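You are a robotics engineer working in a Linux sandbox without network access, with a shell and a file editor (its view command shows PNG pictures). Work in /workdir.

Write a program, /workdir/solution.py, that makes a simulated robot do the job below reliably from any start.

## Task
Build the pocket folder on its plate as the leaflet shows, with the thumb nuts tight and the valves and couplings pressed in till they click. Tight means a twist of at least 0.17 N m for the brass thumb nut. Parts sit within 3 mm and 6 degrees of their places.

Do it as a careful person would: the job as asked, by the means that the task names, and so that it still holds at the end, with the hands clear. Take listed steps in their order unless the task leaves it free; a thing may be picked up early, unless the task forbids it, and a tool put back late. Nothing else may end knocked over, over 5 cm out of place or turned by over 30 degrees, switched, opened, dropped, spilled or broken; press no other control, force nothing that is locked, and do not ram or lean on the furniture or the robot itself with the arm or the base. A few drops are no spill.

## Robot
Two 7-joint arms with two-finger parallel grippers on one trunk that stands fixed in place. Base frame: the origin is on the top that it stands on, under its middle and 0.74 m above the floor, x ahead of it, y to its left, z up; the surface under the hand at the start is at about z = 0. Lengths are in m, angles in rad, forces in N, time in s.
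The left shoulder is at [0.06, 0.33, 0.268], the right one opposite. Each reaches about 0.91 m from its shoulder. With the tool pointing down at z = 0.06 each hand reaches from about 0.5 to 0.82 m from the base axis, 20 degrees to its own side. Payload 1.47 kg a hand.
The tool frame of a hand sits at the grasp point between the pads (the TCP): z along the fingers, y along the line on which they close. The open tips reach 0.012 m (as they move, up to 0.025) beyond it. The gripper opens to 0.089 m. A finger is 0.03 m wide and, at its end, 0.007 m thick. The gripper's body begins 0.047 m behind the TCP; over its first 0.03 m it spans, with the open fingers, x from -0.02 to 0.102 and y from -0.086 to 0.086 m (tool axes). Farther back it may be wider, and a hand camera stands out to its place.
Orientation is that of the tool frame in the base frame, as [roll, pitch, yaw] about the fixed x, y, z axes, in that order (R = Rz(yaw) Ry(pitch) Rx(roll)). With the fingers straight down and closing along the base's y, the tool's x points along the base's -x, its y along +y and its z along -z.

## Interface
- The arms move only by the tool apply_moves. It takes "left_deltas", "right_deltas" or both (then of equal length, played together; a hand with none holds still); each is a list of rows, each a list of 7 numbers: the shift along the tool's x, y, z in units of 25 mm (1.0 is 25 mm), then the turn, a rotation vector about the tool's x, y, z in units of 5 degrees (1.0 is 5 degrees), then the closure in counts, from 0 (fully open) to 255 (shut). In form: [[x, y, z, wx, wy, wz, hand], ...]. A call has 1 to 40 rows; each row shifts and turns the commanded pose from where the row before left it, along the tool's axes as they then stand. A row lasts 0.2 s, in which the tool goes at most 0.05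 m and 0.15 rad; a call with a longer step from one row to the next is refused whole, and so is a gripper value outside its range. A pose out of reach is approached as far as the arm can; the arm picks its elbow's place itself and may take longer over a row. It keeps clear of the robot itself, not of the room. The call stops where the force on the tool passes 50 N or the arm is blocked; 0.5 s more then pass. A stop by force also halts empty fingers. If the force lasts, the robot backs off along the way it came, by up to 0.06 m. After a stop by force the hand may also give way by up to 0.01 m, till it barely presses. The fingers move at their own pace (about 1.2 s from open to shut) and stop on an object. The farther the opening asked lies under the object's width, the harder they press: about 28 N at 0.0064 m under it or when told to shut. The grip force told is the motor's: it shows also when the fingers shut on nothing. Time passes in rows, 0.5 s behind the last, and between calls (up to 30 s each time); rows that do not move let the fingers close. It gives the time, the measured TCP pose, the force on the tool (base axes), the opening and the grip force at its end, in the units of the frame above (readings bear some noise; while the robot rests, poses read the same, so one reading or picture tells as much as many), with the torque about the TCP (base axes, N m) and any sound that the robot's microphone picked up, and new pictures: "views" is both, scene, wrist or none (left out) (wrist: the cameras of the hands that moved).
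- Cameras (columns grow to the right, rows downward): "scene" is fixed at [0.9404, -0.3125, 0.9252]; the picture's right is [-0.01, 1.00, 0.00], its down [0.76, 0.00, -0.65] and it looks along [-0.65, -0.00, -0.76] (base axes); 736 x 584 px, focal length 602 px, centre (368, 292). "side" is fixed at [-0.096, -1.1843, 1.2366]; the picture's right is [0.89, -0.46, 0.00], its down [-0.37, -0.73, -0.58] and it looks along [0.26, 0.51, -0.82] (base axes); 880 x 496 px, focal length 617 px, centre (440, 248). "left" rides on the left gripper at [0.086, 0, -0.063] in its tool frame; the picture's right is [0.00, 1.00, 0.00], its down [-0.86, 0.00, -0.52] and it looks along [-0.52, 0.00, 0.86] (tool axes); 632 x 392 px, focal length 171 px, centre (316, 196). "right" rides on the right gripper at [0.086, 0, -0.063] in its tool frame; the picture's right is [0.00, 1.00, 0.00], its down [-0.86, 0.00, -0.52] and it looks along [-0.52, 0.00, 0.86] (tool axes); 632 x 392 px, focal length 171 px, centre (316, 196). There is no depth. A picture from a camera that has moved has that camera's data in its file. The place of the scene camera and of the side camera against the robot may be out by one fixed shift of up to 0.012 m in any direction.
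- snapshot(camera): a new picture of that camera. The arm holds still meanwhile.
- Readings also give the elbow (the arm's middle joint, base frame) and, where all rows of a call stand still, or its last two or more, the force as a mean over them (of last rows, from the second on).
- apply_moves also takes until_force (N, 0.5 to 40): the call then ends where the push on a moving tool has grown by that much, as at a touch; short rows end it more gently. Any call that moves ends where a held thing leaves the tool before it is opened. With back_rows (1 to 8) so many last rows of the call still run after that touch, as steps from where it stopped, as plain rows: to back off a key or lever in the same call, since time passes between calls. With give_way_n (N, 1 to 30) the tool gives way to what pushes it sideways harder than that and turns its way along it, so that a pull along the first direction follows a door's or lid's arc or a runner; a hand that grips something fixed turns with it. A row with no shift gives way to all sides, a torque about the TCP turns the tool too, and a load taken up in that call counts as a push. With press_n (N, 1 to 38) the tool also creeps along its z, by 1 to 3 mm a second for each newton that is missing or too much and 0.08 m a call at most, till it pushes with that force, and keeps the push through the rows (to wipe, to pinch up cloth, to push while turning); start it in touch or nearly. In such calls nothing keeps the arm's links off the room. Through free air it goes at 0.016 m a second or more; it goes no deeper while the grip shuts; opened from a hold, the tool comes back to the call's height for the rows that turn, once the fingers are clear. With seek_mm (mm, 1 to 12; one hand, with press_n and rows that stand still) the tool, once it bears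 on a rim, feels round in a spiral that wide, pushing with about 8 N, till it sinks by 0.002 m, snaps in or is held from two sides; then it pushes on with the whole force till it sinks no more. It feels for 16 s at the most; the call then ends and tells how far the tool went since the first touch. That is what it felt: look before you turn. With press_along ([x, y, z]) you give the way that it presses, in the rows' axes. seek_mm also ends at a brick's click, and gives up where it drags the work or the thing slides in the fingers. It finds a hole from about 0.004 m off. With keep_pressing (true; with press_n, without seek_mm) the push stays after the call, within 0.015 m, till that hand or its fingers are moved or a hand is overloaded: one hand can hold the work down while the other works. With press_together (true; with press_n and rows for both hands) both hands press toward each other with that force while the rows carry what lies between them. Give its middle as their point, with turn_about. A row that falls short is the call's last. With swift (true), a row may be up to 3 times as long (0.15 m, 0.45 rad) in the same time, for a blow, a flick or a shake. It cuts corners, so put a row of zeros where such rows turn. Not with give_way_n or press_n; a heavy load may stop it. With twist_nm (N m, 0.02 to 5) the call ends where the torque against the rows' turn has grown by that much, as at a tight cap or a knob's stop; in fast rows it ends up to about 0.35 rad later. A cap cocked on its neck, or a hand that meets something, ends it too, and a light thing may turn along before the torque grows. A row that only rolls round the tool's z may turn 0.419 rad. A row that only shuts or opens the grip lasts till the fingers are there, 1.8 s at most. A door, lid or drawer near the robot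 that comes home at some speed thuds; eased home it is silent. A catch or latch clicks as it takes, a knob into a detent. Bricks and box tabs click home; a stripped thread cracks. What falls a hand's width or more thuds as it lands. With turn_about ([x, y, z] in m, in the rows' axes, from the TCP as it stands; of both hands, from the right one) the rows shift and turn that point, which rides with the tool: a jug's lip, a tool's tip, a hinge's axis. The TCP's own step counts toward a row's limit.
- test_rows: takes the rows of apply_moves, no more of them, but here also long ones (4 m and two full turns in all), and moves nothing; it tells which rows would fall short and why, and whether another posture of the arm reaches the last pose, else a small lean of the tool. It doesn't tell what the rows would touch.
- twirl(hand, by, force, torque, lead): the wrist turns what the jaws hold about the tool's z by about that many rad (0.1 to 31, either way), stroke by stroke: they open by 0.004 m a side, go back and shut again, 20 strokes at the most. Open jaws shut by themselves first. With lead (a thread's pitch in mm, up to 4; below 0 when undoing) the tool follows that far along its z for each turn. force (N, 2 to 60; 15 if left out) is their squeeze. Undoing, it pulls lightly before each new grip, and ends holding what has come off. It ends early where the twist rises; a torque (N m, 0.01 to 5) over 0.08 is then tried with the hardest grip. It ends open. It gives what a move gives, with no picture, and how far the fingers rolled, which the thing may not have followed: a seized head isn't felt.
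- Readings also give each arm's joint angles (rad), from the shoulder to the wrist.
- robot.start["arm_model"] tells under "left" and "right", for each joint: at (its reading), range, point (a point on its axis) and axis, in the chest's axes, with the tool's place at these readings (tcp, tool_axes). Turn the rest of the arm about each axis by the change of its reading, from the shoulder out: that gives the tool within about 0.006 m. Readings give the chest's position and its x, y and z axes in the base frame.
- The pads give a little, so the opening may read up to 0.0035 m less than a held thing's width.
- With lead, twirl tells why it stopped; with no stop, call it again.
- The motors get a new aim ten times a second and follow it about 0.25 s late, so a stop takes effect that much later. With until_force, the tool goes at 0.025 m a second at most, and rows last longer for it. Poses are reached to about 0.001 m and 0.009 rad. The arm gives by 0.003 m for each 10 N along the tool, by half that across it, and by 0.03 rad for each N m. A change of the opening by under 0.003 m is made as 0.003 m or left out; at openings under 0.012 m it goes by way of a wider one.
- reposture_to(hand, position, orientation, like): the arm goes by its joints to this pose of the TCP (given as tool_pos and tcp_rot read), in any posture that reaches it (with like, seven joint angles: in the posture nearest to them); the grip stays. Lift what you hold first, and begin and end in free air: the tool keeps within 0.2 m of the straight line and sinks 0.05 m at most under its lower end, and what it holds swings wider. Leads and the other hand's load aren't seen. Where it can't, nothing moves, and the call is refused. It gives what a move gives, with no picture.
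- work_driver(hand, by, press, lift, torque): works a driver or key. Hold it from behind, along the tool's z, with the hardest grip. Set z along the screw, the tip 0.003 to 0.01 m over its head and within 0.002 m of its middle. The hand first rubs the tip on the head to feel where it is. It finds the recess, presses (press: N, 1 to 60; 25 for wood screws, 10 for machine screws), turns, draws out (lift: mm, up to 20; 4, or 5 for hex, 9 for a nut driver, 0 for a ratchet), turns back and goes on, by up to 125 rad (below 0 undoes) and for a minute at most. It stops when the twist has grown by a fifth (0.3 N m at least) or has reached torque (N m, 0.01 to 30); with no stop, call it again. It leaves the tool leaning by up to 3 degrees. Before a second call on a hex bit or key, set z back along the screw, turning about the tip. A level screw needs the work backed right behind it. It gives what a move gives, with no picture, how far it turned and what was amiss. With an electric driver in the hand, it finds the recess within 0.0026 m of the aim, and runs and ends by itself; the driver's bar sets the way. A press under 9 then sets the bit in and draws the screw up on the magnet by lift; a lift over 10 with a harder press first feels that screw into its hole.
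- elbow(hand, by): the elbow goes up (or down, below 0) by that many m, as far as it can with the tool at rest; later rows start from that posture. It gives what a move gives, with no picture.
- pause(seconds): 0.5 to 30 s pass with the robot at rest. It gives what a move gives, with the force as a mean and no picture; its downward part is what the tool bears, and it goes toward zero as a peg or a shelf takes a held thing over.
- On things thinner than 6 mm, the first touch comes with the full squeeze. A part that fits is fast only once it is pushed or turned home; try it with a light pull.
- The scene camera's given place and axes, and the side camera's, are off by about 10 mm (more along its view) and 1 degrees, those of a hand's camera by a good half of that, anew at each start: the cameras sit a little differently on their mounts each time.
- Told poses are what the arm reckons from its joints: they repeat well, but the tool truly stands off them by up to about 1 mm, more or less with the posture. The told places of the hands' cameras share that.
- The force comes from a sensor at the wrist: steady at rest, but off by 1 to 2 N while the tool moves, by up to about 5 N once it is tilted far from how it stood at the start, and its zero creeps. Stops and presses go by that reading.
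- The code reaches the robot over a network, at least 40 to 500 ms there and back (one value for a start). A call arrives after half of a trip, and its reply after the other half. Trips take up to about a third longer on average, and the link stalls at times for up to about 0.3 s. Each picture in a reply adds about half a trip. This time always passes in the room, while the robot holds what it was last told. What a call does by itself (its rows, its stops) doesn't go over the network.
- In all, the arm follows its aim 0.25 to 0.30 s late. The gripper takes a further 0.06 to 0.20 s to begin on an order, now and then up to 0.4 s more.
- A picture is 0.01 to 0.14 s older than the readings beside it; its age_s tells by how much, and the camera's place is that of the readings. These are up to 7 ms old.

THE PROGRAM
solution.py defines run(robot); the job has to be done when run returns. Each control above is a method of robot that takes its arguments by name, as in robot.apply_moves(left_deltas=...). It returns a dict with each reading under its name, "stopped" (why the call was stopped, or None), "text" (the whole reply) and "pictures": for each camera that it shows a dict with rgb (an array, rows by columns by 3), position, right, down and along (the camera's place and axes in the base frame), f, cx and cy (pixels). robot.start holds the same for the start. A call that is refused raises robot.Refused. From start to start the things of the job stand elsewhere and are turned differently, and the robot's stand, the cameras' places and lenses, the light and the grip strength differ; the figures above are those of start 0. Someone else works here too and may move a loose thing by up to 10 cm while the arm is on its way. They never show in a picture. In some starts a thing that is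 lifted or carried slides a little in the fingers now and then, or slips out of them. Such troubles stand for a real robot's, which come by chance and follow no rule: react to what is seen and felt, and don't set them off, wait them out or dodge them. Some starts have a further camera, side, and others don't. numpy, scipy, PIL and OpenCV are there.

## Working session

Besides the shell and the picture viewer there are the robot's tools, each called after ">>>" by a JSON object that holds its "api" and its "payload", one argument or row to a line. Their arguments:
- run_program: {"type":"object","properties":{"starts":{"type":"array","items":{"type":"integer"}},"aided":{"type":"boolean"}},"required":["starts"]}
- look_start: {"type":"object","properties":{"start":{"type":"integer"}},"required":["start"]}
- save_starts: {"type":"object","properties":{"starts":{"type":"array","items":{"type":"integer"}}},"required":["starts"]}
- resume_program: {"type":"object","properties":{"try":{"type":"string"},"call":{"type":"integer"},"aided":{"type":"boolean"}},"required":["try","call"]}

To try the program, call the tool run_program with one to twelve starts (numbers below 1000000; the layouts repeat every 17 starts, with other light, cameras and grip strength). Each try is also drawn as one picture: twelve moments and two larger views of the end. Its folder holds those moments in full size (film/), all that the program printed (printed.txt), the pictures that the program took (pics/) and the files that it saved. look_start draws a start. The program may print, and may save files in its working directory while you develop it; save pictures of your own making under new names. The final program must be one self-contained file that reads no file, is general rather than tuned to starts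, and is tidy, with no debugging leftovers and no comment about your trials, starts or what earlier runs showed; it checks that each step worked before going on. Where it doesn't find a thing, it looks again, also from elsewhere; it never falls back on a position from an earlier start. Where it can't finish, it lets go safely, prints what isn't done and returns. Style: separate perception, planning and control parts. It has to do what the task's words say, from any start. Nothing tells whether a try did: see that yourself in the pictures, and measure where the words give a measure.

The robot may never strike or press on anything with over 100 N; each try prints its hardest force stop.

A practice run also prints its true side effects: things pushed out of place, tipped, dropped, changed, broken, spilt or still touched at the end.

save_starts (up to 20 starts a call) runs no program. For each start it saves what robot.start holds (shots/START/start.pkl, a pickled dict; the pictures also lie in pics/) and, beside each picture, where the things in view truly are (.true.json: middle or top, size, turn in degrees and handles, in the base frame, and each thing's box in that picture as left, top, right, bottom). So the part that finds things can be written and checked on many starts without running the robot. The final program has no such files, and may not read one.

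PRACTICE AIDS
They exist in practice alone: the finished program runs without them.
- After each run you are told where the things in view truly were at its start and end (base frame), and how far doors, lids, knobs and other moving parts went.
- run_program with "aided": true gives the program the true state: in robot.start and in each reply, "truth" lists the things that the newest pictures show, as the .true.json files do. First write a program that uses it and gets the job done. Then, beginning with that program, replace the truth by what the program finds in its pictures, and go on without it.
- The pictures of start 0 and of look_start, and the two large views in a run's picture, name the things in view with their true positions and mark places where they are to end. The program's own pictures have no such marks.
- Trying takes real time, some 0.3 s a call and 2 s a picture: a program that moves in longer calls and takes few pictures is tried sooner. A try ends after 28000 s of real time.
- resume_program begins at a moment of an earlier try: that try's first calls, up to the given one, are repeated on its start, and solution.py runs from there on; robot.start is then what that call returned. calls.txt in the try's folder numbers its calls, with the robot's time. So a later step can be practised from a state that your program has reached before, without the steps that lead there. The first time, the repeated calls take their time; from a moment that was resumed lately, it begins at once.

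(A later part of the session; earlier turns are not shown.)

```bash
cd /workdir; ls -la . src dev runs; wc -l src/*.py dev/*.py; cat runs/012_start3/printed.txt | head -80
```

```text
.:
total 36
drwxr-xr-x  8 agent agent 4096 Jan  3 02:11 .
drwxr-xr-x 22 root  root  4096 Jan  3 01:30 ..
drwxr-xr-x  3 agent agent 4096 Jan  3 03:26 dev
drwxr-xr-x  2 agent agent 4096 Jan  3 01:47 pics
drwxr-xr-x 13 agent agent 4096 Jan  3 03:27 runs
drwxr-xr-x 19 agent agent 4096 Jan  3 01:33 shots
-rw-r--r--  1 agent agent 2308 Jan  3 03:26 solution.py
drwxr-xr-x  2 agent agent 4096 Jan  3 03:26 src
drwxr-xr-x  3 agent agent 4096 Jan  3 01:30 start0

dev:
total 92
drwxr-xr-x 3 agent agent 4096 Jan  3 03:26 .
drwxr-xr-x 8 agent agent 4096 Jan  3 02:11 ..
drwxr-xr-x 2 agent agent 4096 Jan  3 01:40 __pycache__
-rw-r--r-- 1 agent agent 4929 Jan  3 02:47 ba_parts.py
-rw-r--r-- 1 agent agent 3429 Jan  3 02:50 ba_parts2.py
-rw-r--r-- 1 agent agent 1643 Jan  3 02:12 ba_pins.py
-rw-r--r-- 1 agent agent 4111 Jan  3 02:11 ba_plate.pkl
-rw-r--r-- 1 agent agent 1990 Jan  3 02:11 ba_plate.py
-rw-r--r-- 1 agent agent 4111 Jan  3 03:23 ba_plate14.pkl
-rw-r--r-- 1 agent agent 1913 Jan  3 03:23 ba_plate14.py
-rw-r--r-- 1 agent agent 2440 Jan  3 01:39 base.py
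-rw-r--r-- 1 agent agent 3317 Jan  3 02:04 carve.py
-rw-r--r-- 1 agent agent 3413 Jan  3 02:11 core.py
-rw-r--r-- 1 agent agent 2630 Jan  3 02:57 ex.py
-rw-r--r-- 1 agent agent  437 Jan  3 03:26 lib.py
-rw-r--r-- 1 agent agent  960 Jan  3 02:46 look.py
-rw-r--r-- 1 agent agent 3362 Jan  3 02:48 poses_left.pkl
-rw-r--r-- 1 agent agent 4010 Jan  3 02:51 poses_right.pkl
-rw-r--r-- 1 agent agent  474 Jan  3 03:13 show.py
-rw-r--r-- 1 agent agent 1605 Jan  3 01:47 v.py

runs:
total 52
drwxr-xr-x 13 agent agent 4096 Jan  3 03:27 .
drwxr-xr-x  8 agent agent 4096 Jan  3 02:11 ..
drwxr-xr-x  4 agent agent 4096 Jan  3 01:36 002_start3
drwxr-xr-x  4 agent agent 4096 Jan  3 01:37 003_start3
drwxr-xr-x  4 agent agent 4096 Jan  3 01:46 004_start3
drwxr-xr-x  4 agent agent 4096 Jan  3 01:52 005_start3
drwxr-xr-x  4 agent agent 4096 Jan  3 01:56 006_start3
drwxr-xr-x  4 agent agent 4096 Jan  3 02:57 007_start3
drwxr-xr-x  4 agent agent 4096 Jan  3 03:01 008_start3
drwxr-xr-x  4 agent agent 4096 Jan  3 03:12 009_start3
drwxr-xr-x  4 agent agent 4096 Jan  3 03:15 010_start3
drwxr-xr-x  3 agent agent 4096 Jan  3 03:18 011_start3
drwxr-xr-x  4 agent agent 4096 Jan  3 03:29 012_start3

src:
total 48
drwxr-xr-x 2 agent agent  4096 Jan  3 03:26 .
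drwxr-xr-x 8 agent agent  4096 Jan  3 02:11 ..
-rw-r--r-- 1 agent agent 10214 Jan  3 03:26 a_geometry.py
-rw-r--r-- 1 agent agent  5629 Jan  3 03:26 b_models.py
-rw-r--r-- 1 agent agent  5306 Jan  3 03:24 d1_robot.py
-rw-r--r-- 1 agent agent  7446 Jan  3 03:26 d2_paths.py
-rw-r--r-- 1 agent agent  3135 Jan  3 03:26 e_control.py
  262 src/a_geometry.py
  141 src/b_models.py
  104 src/d1_robot.py
  157 src/d2_paths.py
   85 src/e_control.py
   70 dev/ba_parts.py
   55 dev/ba_parts2.py
   24 dev/ba_pins.py
   36 dev/ba_plate.py
   34 dev/ba_plate14.py
   53 dev/base.py
   49 dev/carve.py
   49 dev/core.py
   44 dev/ex.py
    9 dev/lib.py
   15 dev/look.py
    8 dev/show.py
   32 dev/v.py
 1227 total
left [0.05 0.7  0.38] n 2 dq 0.39 dt 2.3 err 0.003 room 0.136 plan 0.01 [-0.26 -0.6   0.58  1.94  0.36  1.66  2.64] None
left [0.05 0.7  0.38] n 2 dq 0.40 dt 2.2 err 0.004 room 0.132 plan 0.01 [ 0.13 -0.82  0.89  1.9   0.62  1.78  2.55] None
right [-0.0306 -0.2183  0.15  ] n 1 dq 3.07 dt 4.4 err 0.043 room 0.032 plan 0.01 [ 1.67 -0.91 -0.01  2.98  0.34  1.48  0.65] None
   down 0.022 every row is in reach
   went [ 0.128  -0.1234  0.2   ] drift [ 0.02 -0.   -0.03  0.   -0.01 -0.01  0.01] 0.022 None
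right [ 0.1721 -0.3752  0.15  ] n 1 dq 2.11 dt 3.4 err 0.007 room 0.022 plan 0.01 [-0.49 -0.81 -0.25  2.91  0.05  1.5   0.45] None
   down 0.025 every row is in reach
   went [0.2126 0.2074 0.1   ] drift [-0.   -0.    0.01  0.    0.   -0.   -0.  ] 0.025 None
right [ 0.188  -0.2976  0.15  ] n 1 dq 0.75 dt 1.9 err 0.011 room 0.025 plan 0.01 [ 0.25 -0.65 -0.04  2.83  0.    1.49  0.05] None
   down 0.048 every row is in reach
   went [-0.3187 -0.1116  0.4   ] drift [-0.01 -0.    0.01  0.    0.01 -0.   -0.01] 0.048 None
right [ 0.1568 -0.4405  0.15  ] n 1 dq 1.03 dt 2.1 err 0.006 room 0.048 plan 0.01 [-0.8  -0.64 -0.26  2.81  0.02  1.45  0.35] None
   down 0.054 every row is in reach
   went [-0.0945 -0.2171  0.1   ] drift [ 0. -0. -0.  0. -0. -0.  0.] 0.054 None
right [ 0.1766 -0.3576  0.15  ] n 1 dq 1.60 dt 2.8 err 0.058 room 0.004 plan 0.01 [-0.46 -1.44  0.57  3.06  0.32  1.6  -1.25] None
   down None every row is in reach
right [ 0.1004 -0.4306  0.15  ] n 1 dq 1.44 dt 2.9 err 0.023 room 0.004 plan 0.01 [-1.31 -1.21 -0.02  3.04  0.05  1.56  0.25] None
   down None every row is in reach
right [ 0.1769 -0.3387  0.15  ] n 1 dq 1.07 dt 2.5 err 0.012 room 0.010 plan 0.01 [-0.22 -0.73  0.12  2.87  0.07  1.53 -0.05] None
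   down 0.034 every row is in reach
   went [-0.7257  0.1736  0.1   ] drift [ 0.01  0.01 -0.02 -0.   -0.01  0.    0.  ] 0.033 None
right [ 0.2248 -0.2955  0.15  ] n 1 dq 0.92 dt 2.0 err 0.006 room 0.030 plan 0.01 [ 0.71 -0.9   0.09  2.98 -0.37  1.37 -0.85] None
   down 0.041 every row is in reach
   went [-0.0868 -0.1576 -0.1   ] drift [ 0.  0. -0.  0. -0.  0.  0.] 0.041 None
right [-0.0127 -0.2564  0.15  ] n 1 dq 1.60 dt 2.8 err 0.020 room 0.004 plan 0.01 [ 2.3  -1.29  0.25  3.05  0.1   1.6  -0.55] None
   down None right hand would fall short: row 2, 3 (row 2: the arm would meet the robot's body; short by 0.009 m and 0.0 rad; no clear posture reaches the last pose from here)
REFUSED [ 0.1301 -0.2702  0.15  ] [ 0.9039 -0.8696 -0.0598  2.9366 -0.0804  1.5972 -0.05  ] room 0.004601496697332407 it found no way there; nothing moved
right [ 0.0049 -0.2008  0.15  ] n 1 dq 0.26 dt 2.0 err 0.039 room 0.005 plan 0.01 [ 2.17 -1.04  0.    2.99 -0.12  1.43 -0.45] None
   down 0.029 every row is in reach
   went [ 0.2553 -0.1144 -0.2   ] drift [-0.34  0.04  0.44  0.02  0.35 -0.08 -0.28] 0.034 None
none [ 0.1168 -0.263 ] 0.08781642791173677
right [ 0.1711 -0.1752  0.15  ] n 3 dq 1.27 dt 3.5 err 1.537 room 0.028 plan 0.08 [ 1.93 -1.88 -0.48  2.85  1.17  1.05  0.68] None
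right [ 0.1711 -0.1752  0.15  ] n 3 dq 2.53 dt 3.8 err 0.013 room 0.062 plan 0.08 [ 1.94 -1.18 -0.45  2.81  1.87  0.06  1.32] None
right [ 0.1711 -0.1752  0.15  ] n 3 dq 1.00 dt 2.1 err 0.083 room 0.035 plan 0.08 [ 1.95 -0.49 -0.41  2.76  2.56 -0.93  1.95] None
   down 0.04 every row is in reach
   went [ 0.1828 -0.0786  0.    ] drift [ 0.02  0.   -0.02 -0.   -0.01 -0.    0.01] 0.04 None
right [ 0.1537 -0.3354  0.15  ] n 2 dq 1.31 dt 2.5 err 0.015 room 0.036 plan 0.01 [ 0.93 -0.66 -0.21  2.84  1.29  0.34  0.97] None
REFUSED [ 0.1537 -0.3354  0.15  ] [-0.0023 -0.8513 -0.0664  2.9283 -0.0285  1.5871  0.05  ] room 0.012445680659724078 it found no way there; nothing moved
REFUSED [ 0.156  -0.2479  0.15  ] [ 0.8315 -0.3623  0.6707  2.7766  2.9002 -0.9797  2.35  ] room 0.0013011988842843263 it found no way there; nothing moved
right [ 0.1888 -0.3275  0.15  ] n 1 dq 1.27 dt 3.0 err 0.010 room 0.027 plan 0.01 [-0.02 -1.06 -0.03  2.99  0.01  1.46  0.15] None
   down 0.021 every row is in reach
   went [-0.1484  0.4497  0.1   ] drift [ 0.47  0.09 -0.61  0.03 -0.48 -0.11  0.39] 0.024 None
right [ 0.0981 -0.2185  0.15  ] n 5 dq 0.66 dt 1.8 err 0.015 room 0.027 plan 0.08 [-0.45 -0.69 -0.52  2.87  0.58  0.8   0.62] None
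right [ 0.0981 -0.2185  0.15  ] n 5 dq 0.67 dt 2.6 err 0.029 room 0.077 plan 0.08 [-0.89 -0.32 -1.01  2.74  1.15  0.14  1.1 ] None
right [ 0.0981 -0.2185  0.15  ] n 5 dq 0.44 dt 1.5 err 0.069 room 0.077 plan 0.08 [-1.06 -0.17 -1.43  2.75  1.58 -0.15  1.46] None
right [ 0.0981 -0.2185  0.15  ] n 5 dq 0.45 dt 2.3 err 0.064 room 0.079 plan 0.08 [-1.23 -0.02 -1.84  2.75  2.01 -0.44  1.83] None
REFUSED [ 0.0981 -0.2185  0.15  ] [-1.5748  0.2802 -2.6666  2.7652  2.8684 -1.0269  2.55  ] room 0.00039026744524156207 it found no way there; nothing moved
right [-0.0814 -0.4555  0.15  ] n 1 dq 1.98 dt 4.3 err 0.003 room 0.039 plan 0.01 [-0.99 -0.82 -0.93  2.7   2.44 -1.12 -0.15] None
   down 0.046 every row is in reach
   went [ 0.3313 -0.0143  0.    ] drift [ 0.  0. -0.  0.  0.  0.  0.] 0.046 None
right [ 0.0312 -0.1466  0.15  ] n 5 dq 1.25 dt 2.7 err 0.043 room 0.039 plan 0.21 [-0.64 -0.8  -0.57  2.66  1.19 -1.09 -0.45] None
right [ 0.0312 -0.1466  0.15  ] n 5 dq 1.25 dt 2.3 err 0.020 room 0.105 plan 0.21 [-0.29 -0.78 -0.22  2.62 -0.07 -1.06 -0.75] None
right [ 0.0312 -0.1466  0.15  ] n 5 dq 1.24 dt 2.6 err 0.026 room 0.109 plan 0.21 [ 0.06 -0.77  0.14  2.58 -1.32 -1.02 -1.05] None
right [ 0.0312 -0.1466  0.15  ] n 5 dq 1.26 dt 2.4 err 0.010 room 0.060 plan 0.21 [ 0.42 -0.75  0.5   2.54 -2.57 -0.99 -1.35] None
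right [ 0.0312 -0.1466  0.15  ] n 5 dq 0.32 dt 2.2 err 0.035 room 0.016 plan 0.21 [ 0.54 -0.63  0.82  2.67 -2.61 -1.   -1.25] None
   down 0.016 every row is in reach
   went [0.3942 0.5484 0.4   ] drift [-0.    0.01 -0.   -0.   -0.    0.   -0.  ] 0.017 None
right [ 0.1341 -0.0248  0.15  ] n 4 dq 1.03 dt 2.2 err 0.022 room 0.015 plan 0.06 [ 0.5  -0.64 -0.21  2.77 -1.97 -0.17 -1.31] None
right [ 0.1341 -0.0248  0.15  ] n 4 dq 1.02 dt 2.2 err 0.027 room 0.078 plan 0.06 [ 0.48 -0.65 -1.24  2.86 -1.34  0.66 -1.35] None
right [ 0.1341 -0.0248  0.15  ] n 4 dq 0.90 dt 2.8 err 0.020 room 0.078 plan 0.06 [ 0.7  -0.49 -0.36  2.71 -0.69  0.85 -1.1 ] None
right [ 0.1341 -0.0248  0.15  ] n 4 dq 0.86 dt 2.0 err 0.005 room 0.026 plan 0.06 [ 0.92 -0.33  0.52  2.56 -0.04  1.04 -0.85] None
   down -0.003 every row is in reach
right [-0.069 -0.114  0.15 ] n 6 dq 0.71 dt 3.3 err 0.012 room 0.026 plan 0.38 [ 1.03 -0.45 -0.02  1.85  0.41  1.39 -0.78] None
right [-0.069 -0.114  0.15 ] n 6 dq 0.70 dt 1.8 err 0.006 room 0.040 plan 0.38 [ 1.15 -0.57 -0.56  1.15  0.87  1.73 -0.72] None
right [-0.069 -0.114  0.15 ] n 6 dq 0.70 dt 2.5 err 0.004 room 0.025 plan 0.38 [ 1.3  -0.93  0.14  1.36  0.82  1.54 -0.18] None
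right [-0.069 -0.114  0.15 ] n 6 dq 0.70 dt 2.6 err 0.011 room 0.045 plan 0.38 [ 1.45 -1.28  0.84  1.58  0.77  1.35  0.36] None
right [-0.069 -0.114  0.15 ] n 6 dq 0.56 dt 1.6 err 0.010 room 0.097 plan 0.38 [ 1.67 -0.9   0.59  2.14  0.39  1.24 -0.15] None
right [-0.069 -0.114  0.15 ] n 6 dq 0.56 dt 1.7 err 0.027 room 0.012 plan 0.38 [ 1.88 -0.51  0.34  2.71  0.01  1.13 -0.65] None
   down 0.001 every row is in reach
   went [-0.0804  0.5879 -0.3   ] drift [ 0.02  0.01 -0.02 -0.   -0.01 -0.    0.01] 0.001 None
right [-0.0248 -0.1106  0.15  ] n 1 dq 0.98 dt 2.1 err 0.006 room 0.003 plan 0.01 [ 1.86 -0.8   0.08  2.92  0.07  1.02 -1.65] None
   down 0.004 every row is in reach
   went [ 0.1366 -0.3582  0.3   ] drift [ 0. -0. -0.  0. -0.  0.  0.] 0.004 None
right [ 0.1307 -0.0353  0.15  ] n 2 dq 0.95 dt 2.3 err 0.057 room 0.004 plan 0.06 [ 1.81 -1.11 -0.6   2.55 -0.1   1.63 -0.71] None
right [ 0.1307 -0.0353  0.15  ] n 2 dq 2.81 dt 4.1 err 0.048 room 0.021 plan 0.06 [ 1.5  -0.61 -0.31  2.85  0.07  0.75  2.05] None
   down 0.02 every row is in reach
   went [ 0.1603 -0.2212 -0.2   ] drift [-0.01  0.    0.01  0.    0.01 -0.   -0.01] 0.02 None
right [ 0.1264 -0.0355  0.15  ] n 1 dq 2.43 dt 3.8 err 0.015 room 0.015 plan 0.01 [ 1.34 -0.27  0.08  2.53 -0.09  1.13 -0.35] None
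   down -0.019 every row is in reach
right [-0.037  -0.0903  0.15  ] n 7 dq 0.91 dt 2.9 err 0.041 room 0.016 plan 0.42 [ 1.79 -0.62 -0.82  1.8   0.39  0.79  0.04] None
```

```bash
cd /workdir; cat src/a_geometry.py src/b_models.py
```

```text
"""Builds the pocket folder on its plate, step by step as the leaflet shows.

The file has six parts: geometry, models of the things, perception, planning,
control and the job itself.  Poses are 4 x 4 matrices, lengths are in metres.
"""

import functools
import itertools

import cv2
import numpy as np
from scipy import ndimage
from scipy.spatial.transform import Rotation

MM = 0.001
DEG = np.pi / 180
X, Y, Z = np.eye(3)


# =============================================================================
# Geometry
# =============================================================================

def frame(rotation=np.eye(3), position=(0, 0, 0)):
    pose = np.eye(4)
    pose[:3, :3] = rotation
    pose[:3, 3] = position
    return pose


def shift(vector):
    return frame(position=vector)


def turn(axis, angle):
    return frame(Rotation.from_rotvec(np.asarray(axis, float) * angle).as_matrix())


def planar(x, y, yaw, z=0.0):
    return shift((x, y, z)) @ turn(Z, yaw)


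def twist(six):
    """The pose of a small shift (first three numbers) and turn (last three)."""
    return frame(Rotation.from_rotvec(six[3:]).as_matrix(), six[:3])


def untwist(pose):
    return np.r_[pose[:3, 3], Rotation.from_matrix(pose[:3, :3]).as_rotvec()]


def inverse(pose):
    return frame(pose[:3, :3].T, -pose[:3, :3].T @ pose[:3, 3])


def carry(pose, points):
    return np.asarray(points) @ pose[:3, :3].T + pose[:3, 3]


def raised(pose, height):
    return shift((0, 0, height)) @ pose


def place_of(pose):
    return pose[:3, 3]


def heading(vector):
    return np.arctan2(vector[1], vector[0])


def wrap(angle):
    return (angle + np.pi) % (2 * np.pi) - np.pi


def length(vectors):
    return np.linalg.norm(vectors, axis=-1)


def unit(vectors):
    vectors = np.asarray(vectors, float)
    return vectors / np.maximum(length(vectors), 1e-12)[..., None]


def lean_of(pose):
    """The angle between a pose's z axis and the vertical."""
    return np.arccos(np.clip(pose[2, 2], -1, 1))


def rectangle(x0, x1, y0, y1):
    return np.array([(x0, y0), (x1, y0), (x1, y1), (x0, y1)], float)


def circle(radius, centre=(0, 0), corners=20):
    angles = np.arange(corners) * 2 * np.pi / corners
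    return np.c_[np.cos(angles), np.sin(angles)] * radius + centre


def rounded(x0, x1, y0, y1, radius):
    centres = rectangle(x0 + radius, x1 - radius, y0 + radius, y1 - radius)
    arcs = np.roll(circle(radius, corners=8), 4, 0)
    return np.array([centre + arcs[(2 * i + k) % 8] for i, centre in enumerate(centres)
                     for k in range(3)])


def mirrored(half):
    """Closes the y > 0 half of an outline, given counter-clockwise."""
    return np.array(list(half) + [(x, -y) for x, y in reversed(half) if y], float)


class Boxes:
    """Boxes given by their poses and half sizes."""

    def __init__(self, poses, halves):
        self.poses, self.halves = poses, halves

    def __getitem__(self, index):
        return Boxes(self.poses[index], self.halves[index])

    @staticmethod
    def joined(groups):
        return Boxes(np.concatenate([np.zeros((0, 4, 4))] + [group.poses for group in groups]),
                     np.concatenate([np.zeros((0, 3))] + [group.halves for group in groups]))

    def at(self, poses):
        """These boxes carried by a pose, or by each of a stack of poses in turn."""
        moved = (np.reshape(poses, (-1, 1, 4, 4)) @ self.poses).reshape(-1, 4, 4)
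        return Boxes(moved, np.resize(self.halves, (len(moved), 3)))

    def floors(self):
        return self.poses[:, 2, 3] - (np.abs(self.poses[:, 2, :3]) * self.halves).sum(1)

    def distances(self, points):
        """From each box (rows) to each point (columns)."""
        local = (points - self.poses[:, None, :3, 3]) @ self.poses[:, :3, :3]
        return length(np.maximum(np.abs(local) - self.halves[:, None], 0))

    def gaps(self, others, limit):
        """For each box the gap to the nearest of the others, below 0 where they cut."""
        gaps = np.full(len(self.poses), limit)
        centres, radii = self.poses[:, :3, 3], length(self.halves)
        middle = centres.mean(0)
        others = others[others.distances(middle)[:, 0]
                        < (length(centres - middle) + radii).max() + limit]
        j, i = np.nonzero(others.distances(centres) < radii + limit)
        back = self.poses[i, :3, :3]
        theirs = others.poses[j, :3, :3].transpose(0, 2, 1) @ back
        offset = (others.poses[j, None, :3, 3] - centres[i, None]) @ back
        crossed = np.cross(np.eye(3)[:, None], theirs[:, None]).reshape(-1, 9, 3)
        crossed[length(crossed) < 1e-6] = X
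        axes = np.concatenate([np.zeros_like(theirs) + np.eye(3), theirs, unit(crossed)], 1)
        apart = (np.abs((axes * offset).sum(2)) - (np.abs(axes) * self.halves[i, None]).sum(2)
                 - (np.abs(axes @ theirs.transpose(0, 2, 1)) * others.halves[j, None]).sum(2))
        np.minimum.at(gaps, i, apart.max(1))
        return gaps


class Shape:
    """A thing's form: convex solids, and points on the edges a camera can see.

    The building methods take millimetres.  A weight tells how well an edge
    shows in pictures; edges of weight 0 only hide what lies behind them.
    """

    def __init__(self, spacing=1.5):
        self.spacing = spacing
        self._solids, self._boxes, self._rows = [], [], []

    def _edge(self, a, b, face_a, face_b, sharp, weight, painted=False):
        if weight:
            count = max(1, round(length(b - a) / self.spacing + 0.013))
            for share in (np.arange(count) + 0.5) / count:
                self._rows.append(np.r_[(a + share * (b - a)) * MM, unit(b - a),
                                        face_a, face_b, sharp, weight, painted])

    def loft(self, lower, upper, z0, z1, weight=1.0, rims=(1, 1), at=np.eye(4)):
        """A solid between two counter-clockwise outlines; rims weigh their creases."""
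        low = carry(at, np.c_[lower, np.full(len(lower), z0)])
        high = carry(at, np.c_[upper, np.full(len(upper), z1)])
        up = at[:3, 2]
        sides = unit(np.cross(np.roll(low, -1, 0) - low, high - low))
        for i, side in enumerate(sides):
            j = (i + 1) % len(sides)
            sharp = side @ sides[j] < 0.7
            self._edge(low[j], high[j], side, sides[j], 0.3 * sharp, weight)
            if rims[0] is not None:
                self._edge(low[i], low[j], side, -up, rims[0], weight)
            if rims[1] is not None:
                self._edge(high[i], high[j], side, up, rims[1], weight)
        normals = np.vstack([sides, -up, up])
        through = np.vstack([low, low[0], high[0]]) * MM
        corners = np.vstack([low, high]) * MM
        middle = corners.mean(0)
        self._solids.append((normals, (normals * through).sum(1), corners,
                             middle, length(corners - middle).max()))
        both = np.vstack([lower, upper])
        least, most = np.r_[both.min(0), z0], np.r_[both.max(0), z1]
        self._boxes.append((frame(at[:3, :3], carry(at, (least + most) / 2) * MM),
                            (most - least) / 2 * MM))
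        return self

    def block(self, x0, x1, y0, y1, z0, z1, **options):
        """A box that shows no edges."""
        return self.prism(rectangle(x0, x1, min(y0, y1), max(y0, y1)), z0, z1, weight=0, **options)

    def prism(self, outline, z0, z1, **options):
        return self.loft(outline, outline, z0, z1, **options)

    def lathe(self, profile, centre=(0, 0), corners=20, **options):
        """A solid of revolution from (radius, z) pairs with z rising."""
        for (r0, z0), (r1, z1) in zip(profile, profile[1:]):
            if z1 > z0:
                self.loft(circle(r0, centre, corners), circle(r1, centre, corners),
                          z0, z1, **options)
        return self

    def mark(self, outline, z, weight=1.0, painted=False, at=np.eye(4)):
        """The rim of a hole, the border of a patch or a painted line on a top face."""
        points = carry(at, np.c_[outline, np.full(len(outline), z)])
        for a, b in zip(points, np.roll(points, -1, 0)):
            self._edge(a, b, at[:3, 2], at[:3, 2], 1, weight, painted)
        return self

    def done(self):
        rows = np.array(self._rows).reshape(-1, 15)
        self.points, self.tangents = rows[:, :3], rows[:, 3:6]
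        self._face_a, self._face_b = rows[:, 6:9], rows[:, 9:12]
        self._sharp, self._weight = rows[:, 12], rows[:, 13]
        self.painted = rows[:, 14] > 0
        self.corners = np.vstack([solid[2] for solid in self._solids])
        self.boxes = Boxes(*map(np.array, zip(*self._boxes)))
        self.middle = (self.corners.min(0) + self.corners.max(0)) / 2
        self.radius = length(self.corners - self.middle).max()
        return self

    def hides(self, eye, points, grown=-0.15 * MM):
        """Which points this shape hides from the eye, both in its own frame."""
        hidden = np.zeros(len(points), bool)
        rays = eye - points
        spans = (rays ** 2).sum(1)
        for normals, offsets, _, middle, radius in self._solids:
            share = np.clip(((middle - points) * rays).sum(1) / spans, 0, 1)
            near = np.flatnonzero(~hidden & (length(points + share[:, None] * rays - middle)
                                             < radius + grown))
            if len(near):
                slope = rays[near] @ normals.T
                slope[np.abs(slope) < 1e-12] = 1e-12
                cut = (offsets + grown - points[near] @ normals.T) / slope
                enter = np.where(slope < 0, cut, 0).max(1)
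                leave = np.where(slope > 0, cut, 1).min(1)
                hidden[near] = np.maximum(enter, 0) < np.minimum(leave, 1)
        return hidden

    def edges_from(self, eye):
        """Indices and weights of the edge points that show from the eye."""
        rays = eye - self.points
        front_a = (rays * self._face_a).sum(1) > 0
        front_b = (rays * self._face_b).sum(1) > 0
        weights = self._weight * np.where(front_a != front_b, 1, self._sharp * front_a)
        index = np.flatnonzero(weights)
        index = index[~self.hides(eye, self.points[index])]
        return index, weights[index]


# =============================================================================
# Models
# =============================================================================

DOWN = frame(np.diag([-1.0, 1.0, -1.0]))
FULL_OPENING = 88.8 * MM
PAD_HALF = 15 * MM
FINGER_BOXES = 4


def tip_reach(opening):
    """How far the fingertips reach beyond the TCP; they swing on 55 mm links."""
    return np.sqrt(55 ** 2 - (opening / MM / 2 - 8.95) ** 2) * MM - 30 * MM


@functools.lru_cache(maxsize=None)
def _gripper(opening_mm):
    half, tip = opening_mm / 2, tip_reach(opening_mm * MM) / MM
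    shape = Shape()
    for side in (1, -1):
        shape.block(-15, 15, side * half, side * (half + 7), tip - 12, tip)
        shape.block(-15, 15, side * half, side * (half + 14), tip - 40, tip - 12)
    for side in (1, -1):
        shape.block(-18, 18, side * (half + 4), side * (half + 30), -47, tip - 34)
    wide = max(54, half + 45)
    shape.block(-28, 28, -wide, wide, -80, -45)
    shape.block(-41, 41, -52, 52, -175, -80)
    shape.block(-66, -35, -20, 20, -119, -71)
    shape.block(35, 100, -12, 12, -168, -88)
    shape.block(-18, 18, -18, 18, -18, 18, at=shift((93, 0, -75)) @ turn(Y, -31 * DEG))
    return shape.done()


def gripper(opening):
    """The gripper in its tool frame: the finger boxes come first, the camera comes last."""
    return _gripper(round(opening / MM * 2) / 2)


# The plate's frame has x toward the leaflet and its origin on the table.
PLATE_TOP = 14
POCKET = mirrored([(88, 66), (-20, 60), (-50, 0)])
KNOB_X = 28.3
BAR_OFFSET, CYLINDER_SPAN = 21, 66


def _fold_frames():
    """For each folded edge of the pocket a frame at its middle, with y pointing outward."""
    frames = []
    for a, b in zip(POCKET, POCKET[1:]):
        frames.append(planar(*(a + b) / 2 * MM, heading(a - b), PLATE_TOP * MM))
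    return frames


TEMPLATE_SEAT = planar(KNOB_X * MM, 0, 0, PLATE_TOP * MM)
BAR_SEATS = [fold @ shift((0, BAR_OFFSET * MM, 0)) for fold in _fold_frames()]
CYLINDER_SEATS = [seat @ planar(0, CYLINDER_SPAN * MM, -90 * DEG) for seat in BAR_SEATS]
BAR_HOLES = (32, 20, 20, 32)
MANIFOLD_SEAT = planar(124 * MM, 0, -90 * DEG, PLATE_TOP * MM)
NUT_SEAT = shift((0, 0, 30 * MM))
VALVE_SEAT = shift((33 * MM, 0, 30 * MM))
RED_SEAT, GREEN_SEAT = shift((-20 * MM, 0, 22 * MM)), shift((20 * MM, 0, 22 * MM))


def _plate():
    shape = Shape(4).prism(rectangle(-149, 149, -184, 184), 0, PLATE_TOP, rims=(0, 0))
    shape.mark(mirrored([(88.2, 66.25), (-20.2, 60.2), (-50.35, 0)]), PLATE_TOP, 2, painted=True)
    pins = [((64, y), 3, 9) for y in (36, -36)] + [((124, 48), 3, 15), ((124, -48), 4.5, 15)]
    for seat, hole in zip(BAR_SEATS, BAR_HOLES):
        pins += [(carry(seat, (x * MM, 0, 0))[:2] / MM, 3, 9) for x in (hole, -hole)]
    pins += [(place_of(seat)[:2] / MM, 3, 41) for seat in CYLINDER_SEATS]
    for centre, radius, height in pins:
        shape.prism(circle(radius, centre, 8), PLATE_TOP, PLATE_TOP + height, weight=0)
    return shape.done()


def _template():
    shape = Shape(3).prism(POCKET - (KNOB_X, 0), 0, 2, rims=(0, 0))
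    shape.lathe([(7, 2), (7, 10)], rims=(0, 0), weight=0.5)
    shape.lathe([(11, 10), (11, 23), (9.5, 24.5)], rims=(0, 0))
    for y in (36, -36):
        shape.mark(circle(3.6, (64 - KNOB_X, y), 12), 2, 0.5)
    return shape.done()


def _bar(half, hole):
    outline = np.array([(4 - half, -17), (half - 4, -17), (half, -8), (half, 11), (-half, 11),
                        (-half, -8)])
    shape = Shape().prism(outline, 0, 3, rims=(0, 0))
    shape.prism(rectangle(-11, 11, -11, 11), 3, 15, rims=(None, 0.3))
    shape.lathe([(2.9, 15), (2.9, 25.5), (2, 27)], corners=12, rims=(0, 0), weight=0.5)
    for x in (hole, -hole):
        shape.mark(circle(3.6, (x, 0), 16), 3, 0.6)
    return shape.done()


def _cylinder():
    shape = Shape().prism(rounded(-12.8, 42.9, -15, 15, 2), 0, 30, rims=(0, 0.2))
    shape.lathe([(2.5, 43), (2.5, 58)], corners=12, rims=(None, None), weight=0.4,
                at=shift((0, 0, 19.5)) @ turn(Y, 90 * DEG))
    shape.lathe([(8, 16.5), (8, 23.3)], (CYLINDER_SPAN, 0), rims=(0, 0.5), weight=0.6)
    shape.mark(circle(3.6, (CYLINDER_SPAN, 0), 16), 23.3, 0.6).mark(circle(3.6, corners=16), 30)
    return shape.mark(circle(3.25, (33, 0), 16), 30).mark(circle(5.75, (33, 0)), 30).done()


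def _nut():
    shape = Shape(2).lathe([(7, 0), (7, 4)], weight=0)
    shape.lathe([(12.5, 4), (12.5, 14)], corners=32, rims=(0, 0.5))
    return shape.mark(circle(2.8, corners=16), 14).done()


def _valve():
    shape = Shape().lathe([(1.5, -11), (2.4, -9.5), (2.4, 0)], corners=12, rims=(0, 0), weight=0.7)
    shape.lathe([(7, 0), (7, 15.7)], rims=(0.4, 0.4))
    return shape.lathe([(5.4, 15.7), (5.4, 24)], rims=(0, 0.3), weight=0.7).done()


def _coupling():
    shape = Shape().lathe([(2.8, -12.2), (3.75, -10.7), (3.75, 0)], corners=16, rims=(0, 0))
    shape.lathe([(8.7, 0), (8.7, 19.8)], corners=24, rims=(0.3, 0.3))
    return shape.lathe([(4.7, 19.8), (4.7, 29), (3.7, 32)], corners=16, rims=(0, 0)).done()


def _manifold():
    shape = Shape(2).prism(rounded(-62, 62, -15, 15, 3), 0, 22, rims=(0, 1), weight=0.6)
    for x, radius in ((-20, 12.45), (20, 12.45), (-20, 4.4), (20, 4.4), (-48, 3.5), (48, 5)):
        shape.mark(circle(radius, (x, 0), 32 if radius > 5 else 16), 22)
    return shape.done()


def _rack():
    shape = Shape(3).prism(rounded(-76, 76, -39, 39, 3), 0, 16, rims=(0, 0.3))
    for x in (-54.8, -18.3, 18.3, 54.8):
        shape.mark(circle(4.1, (x, 19.8), 12), 16)
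    for x in (-25.4, 25.4):
        shape.mark(circle(5.1, (x, -18.8), 12), 16)
    return shape.done()


PLATE = _plate()
```

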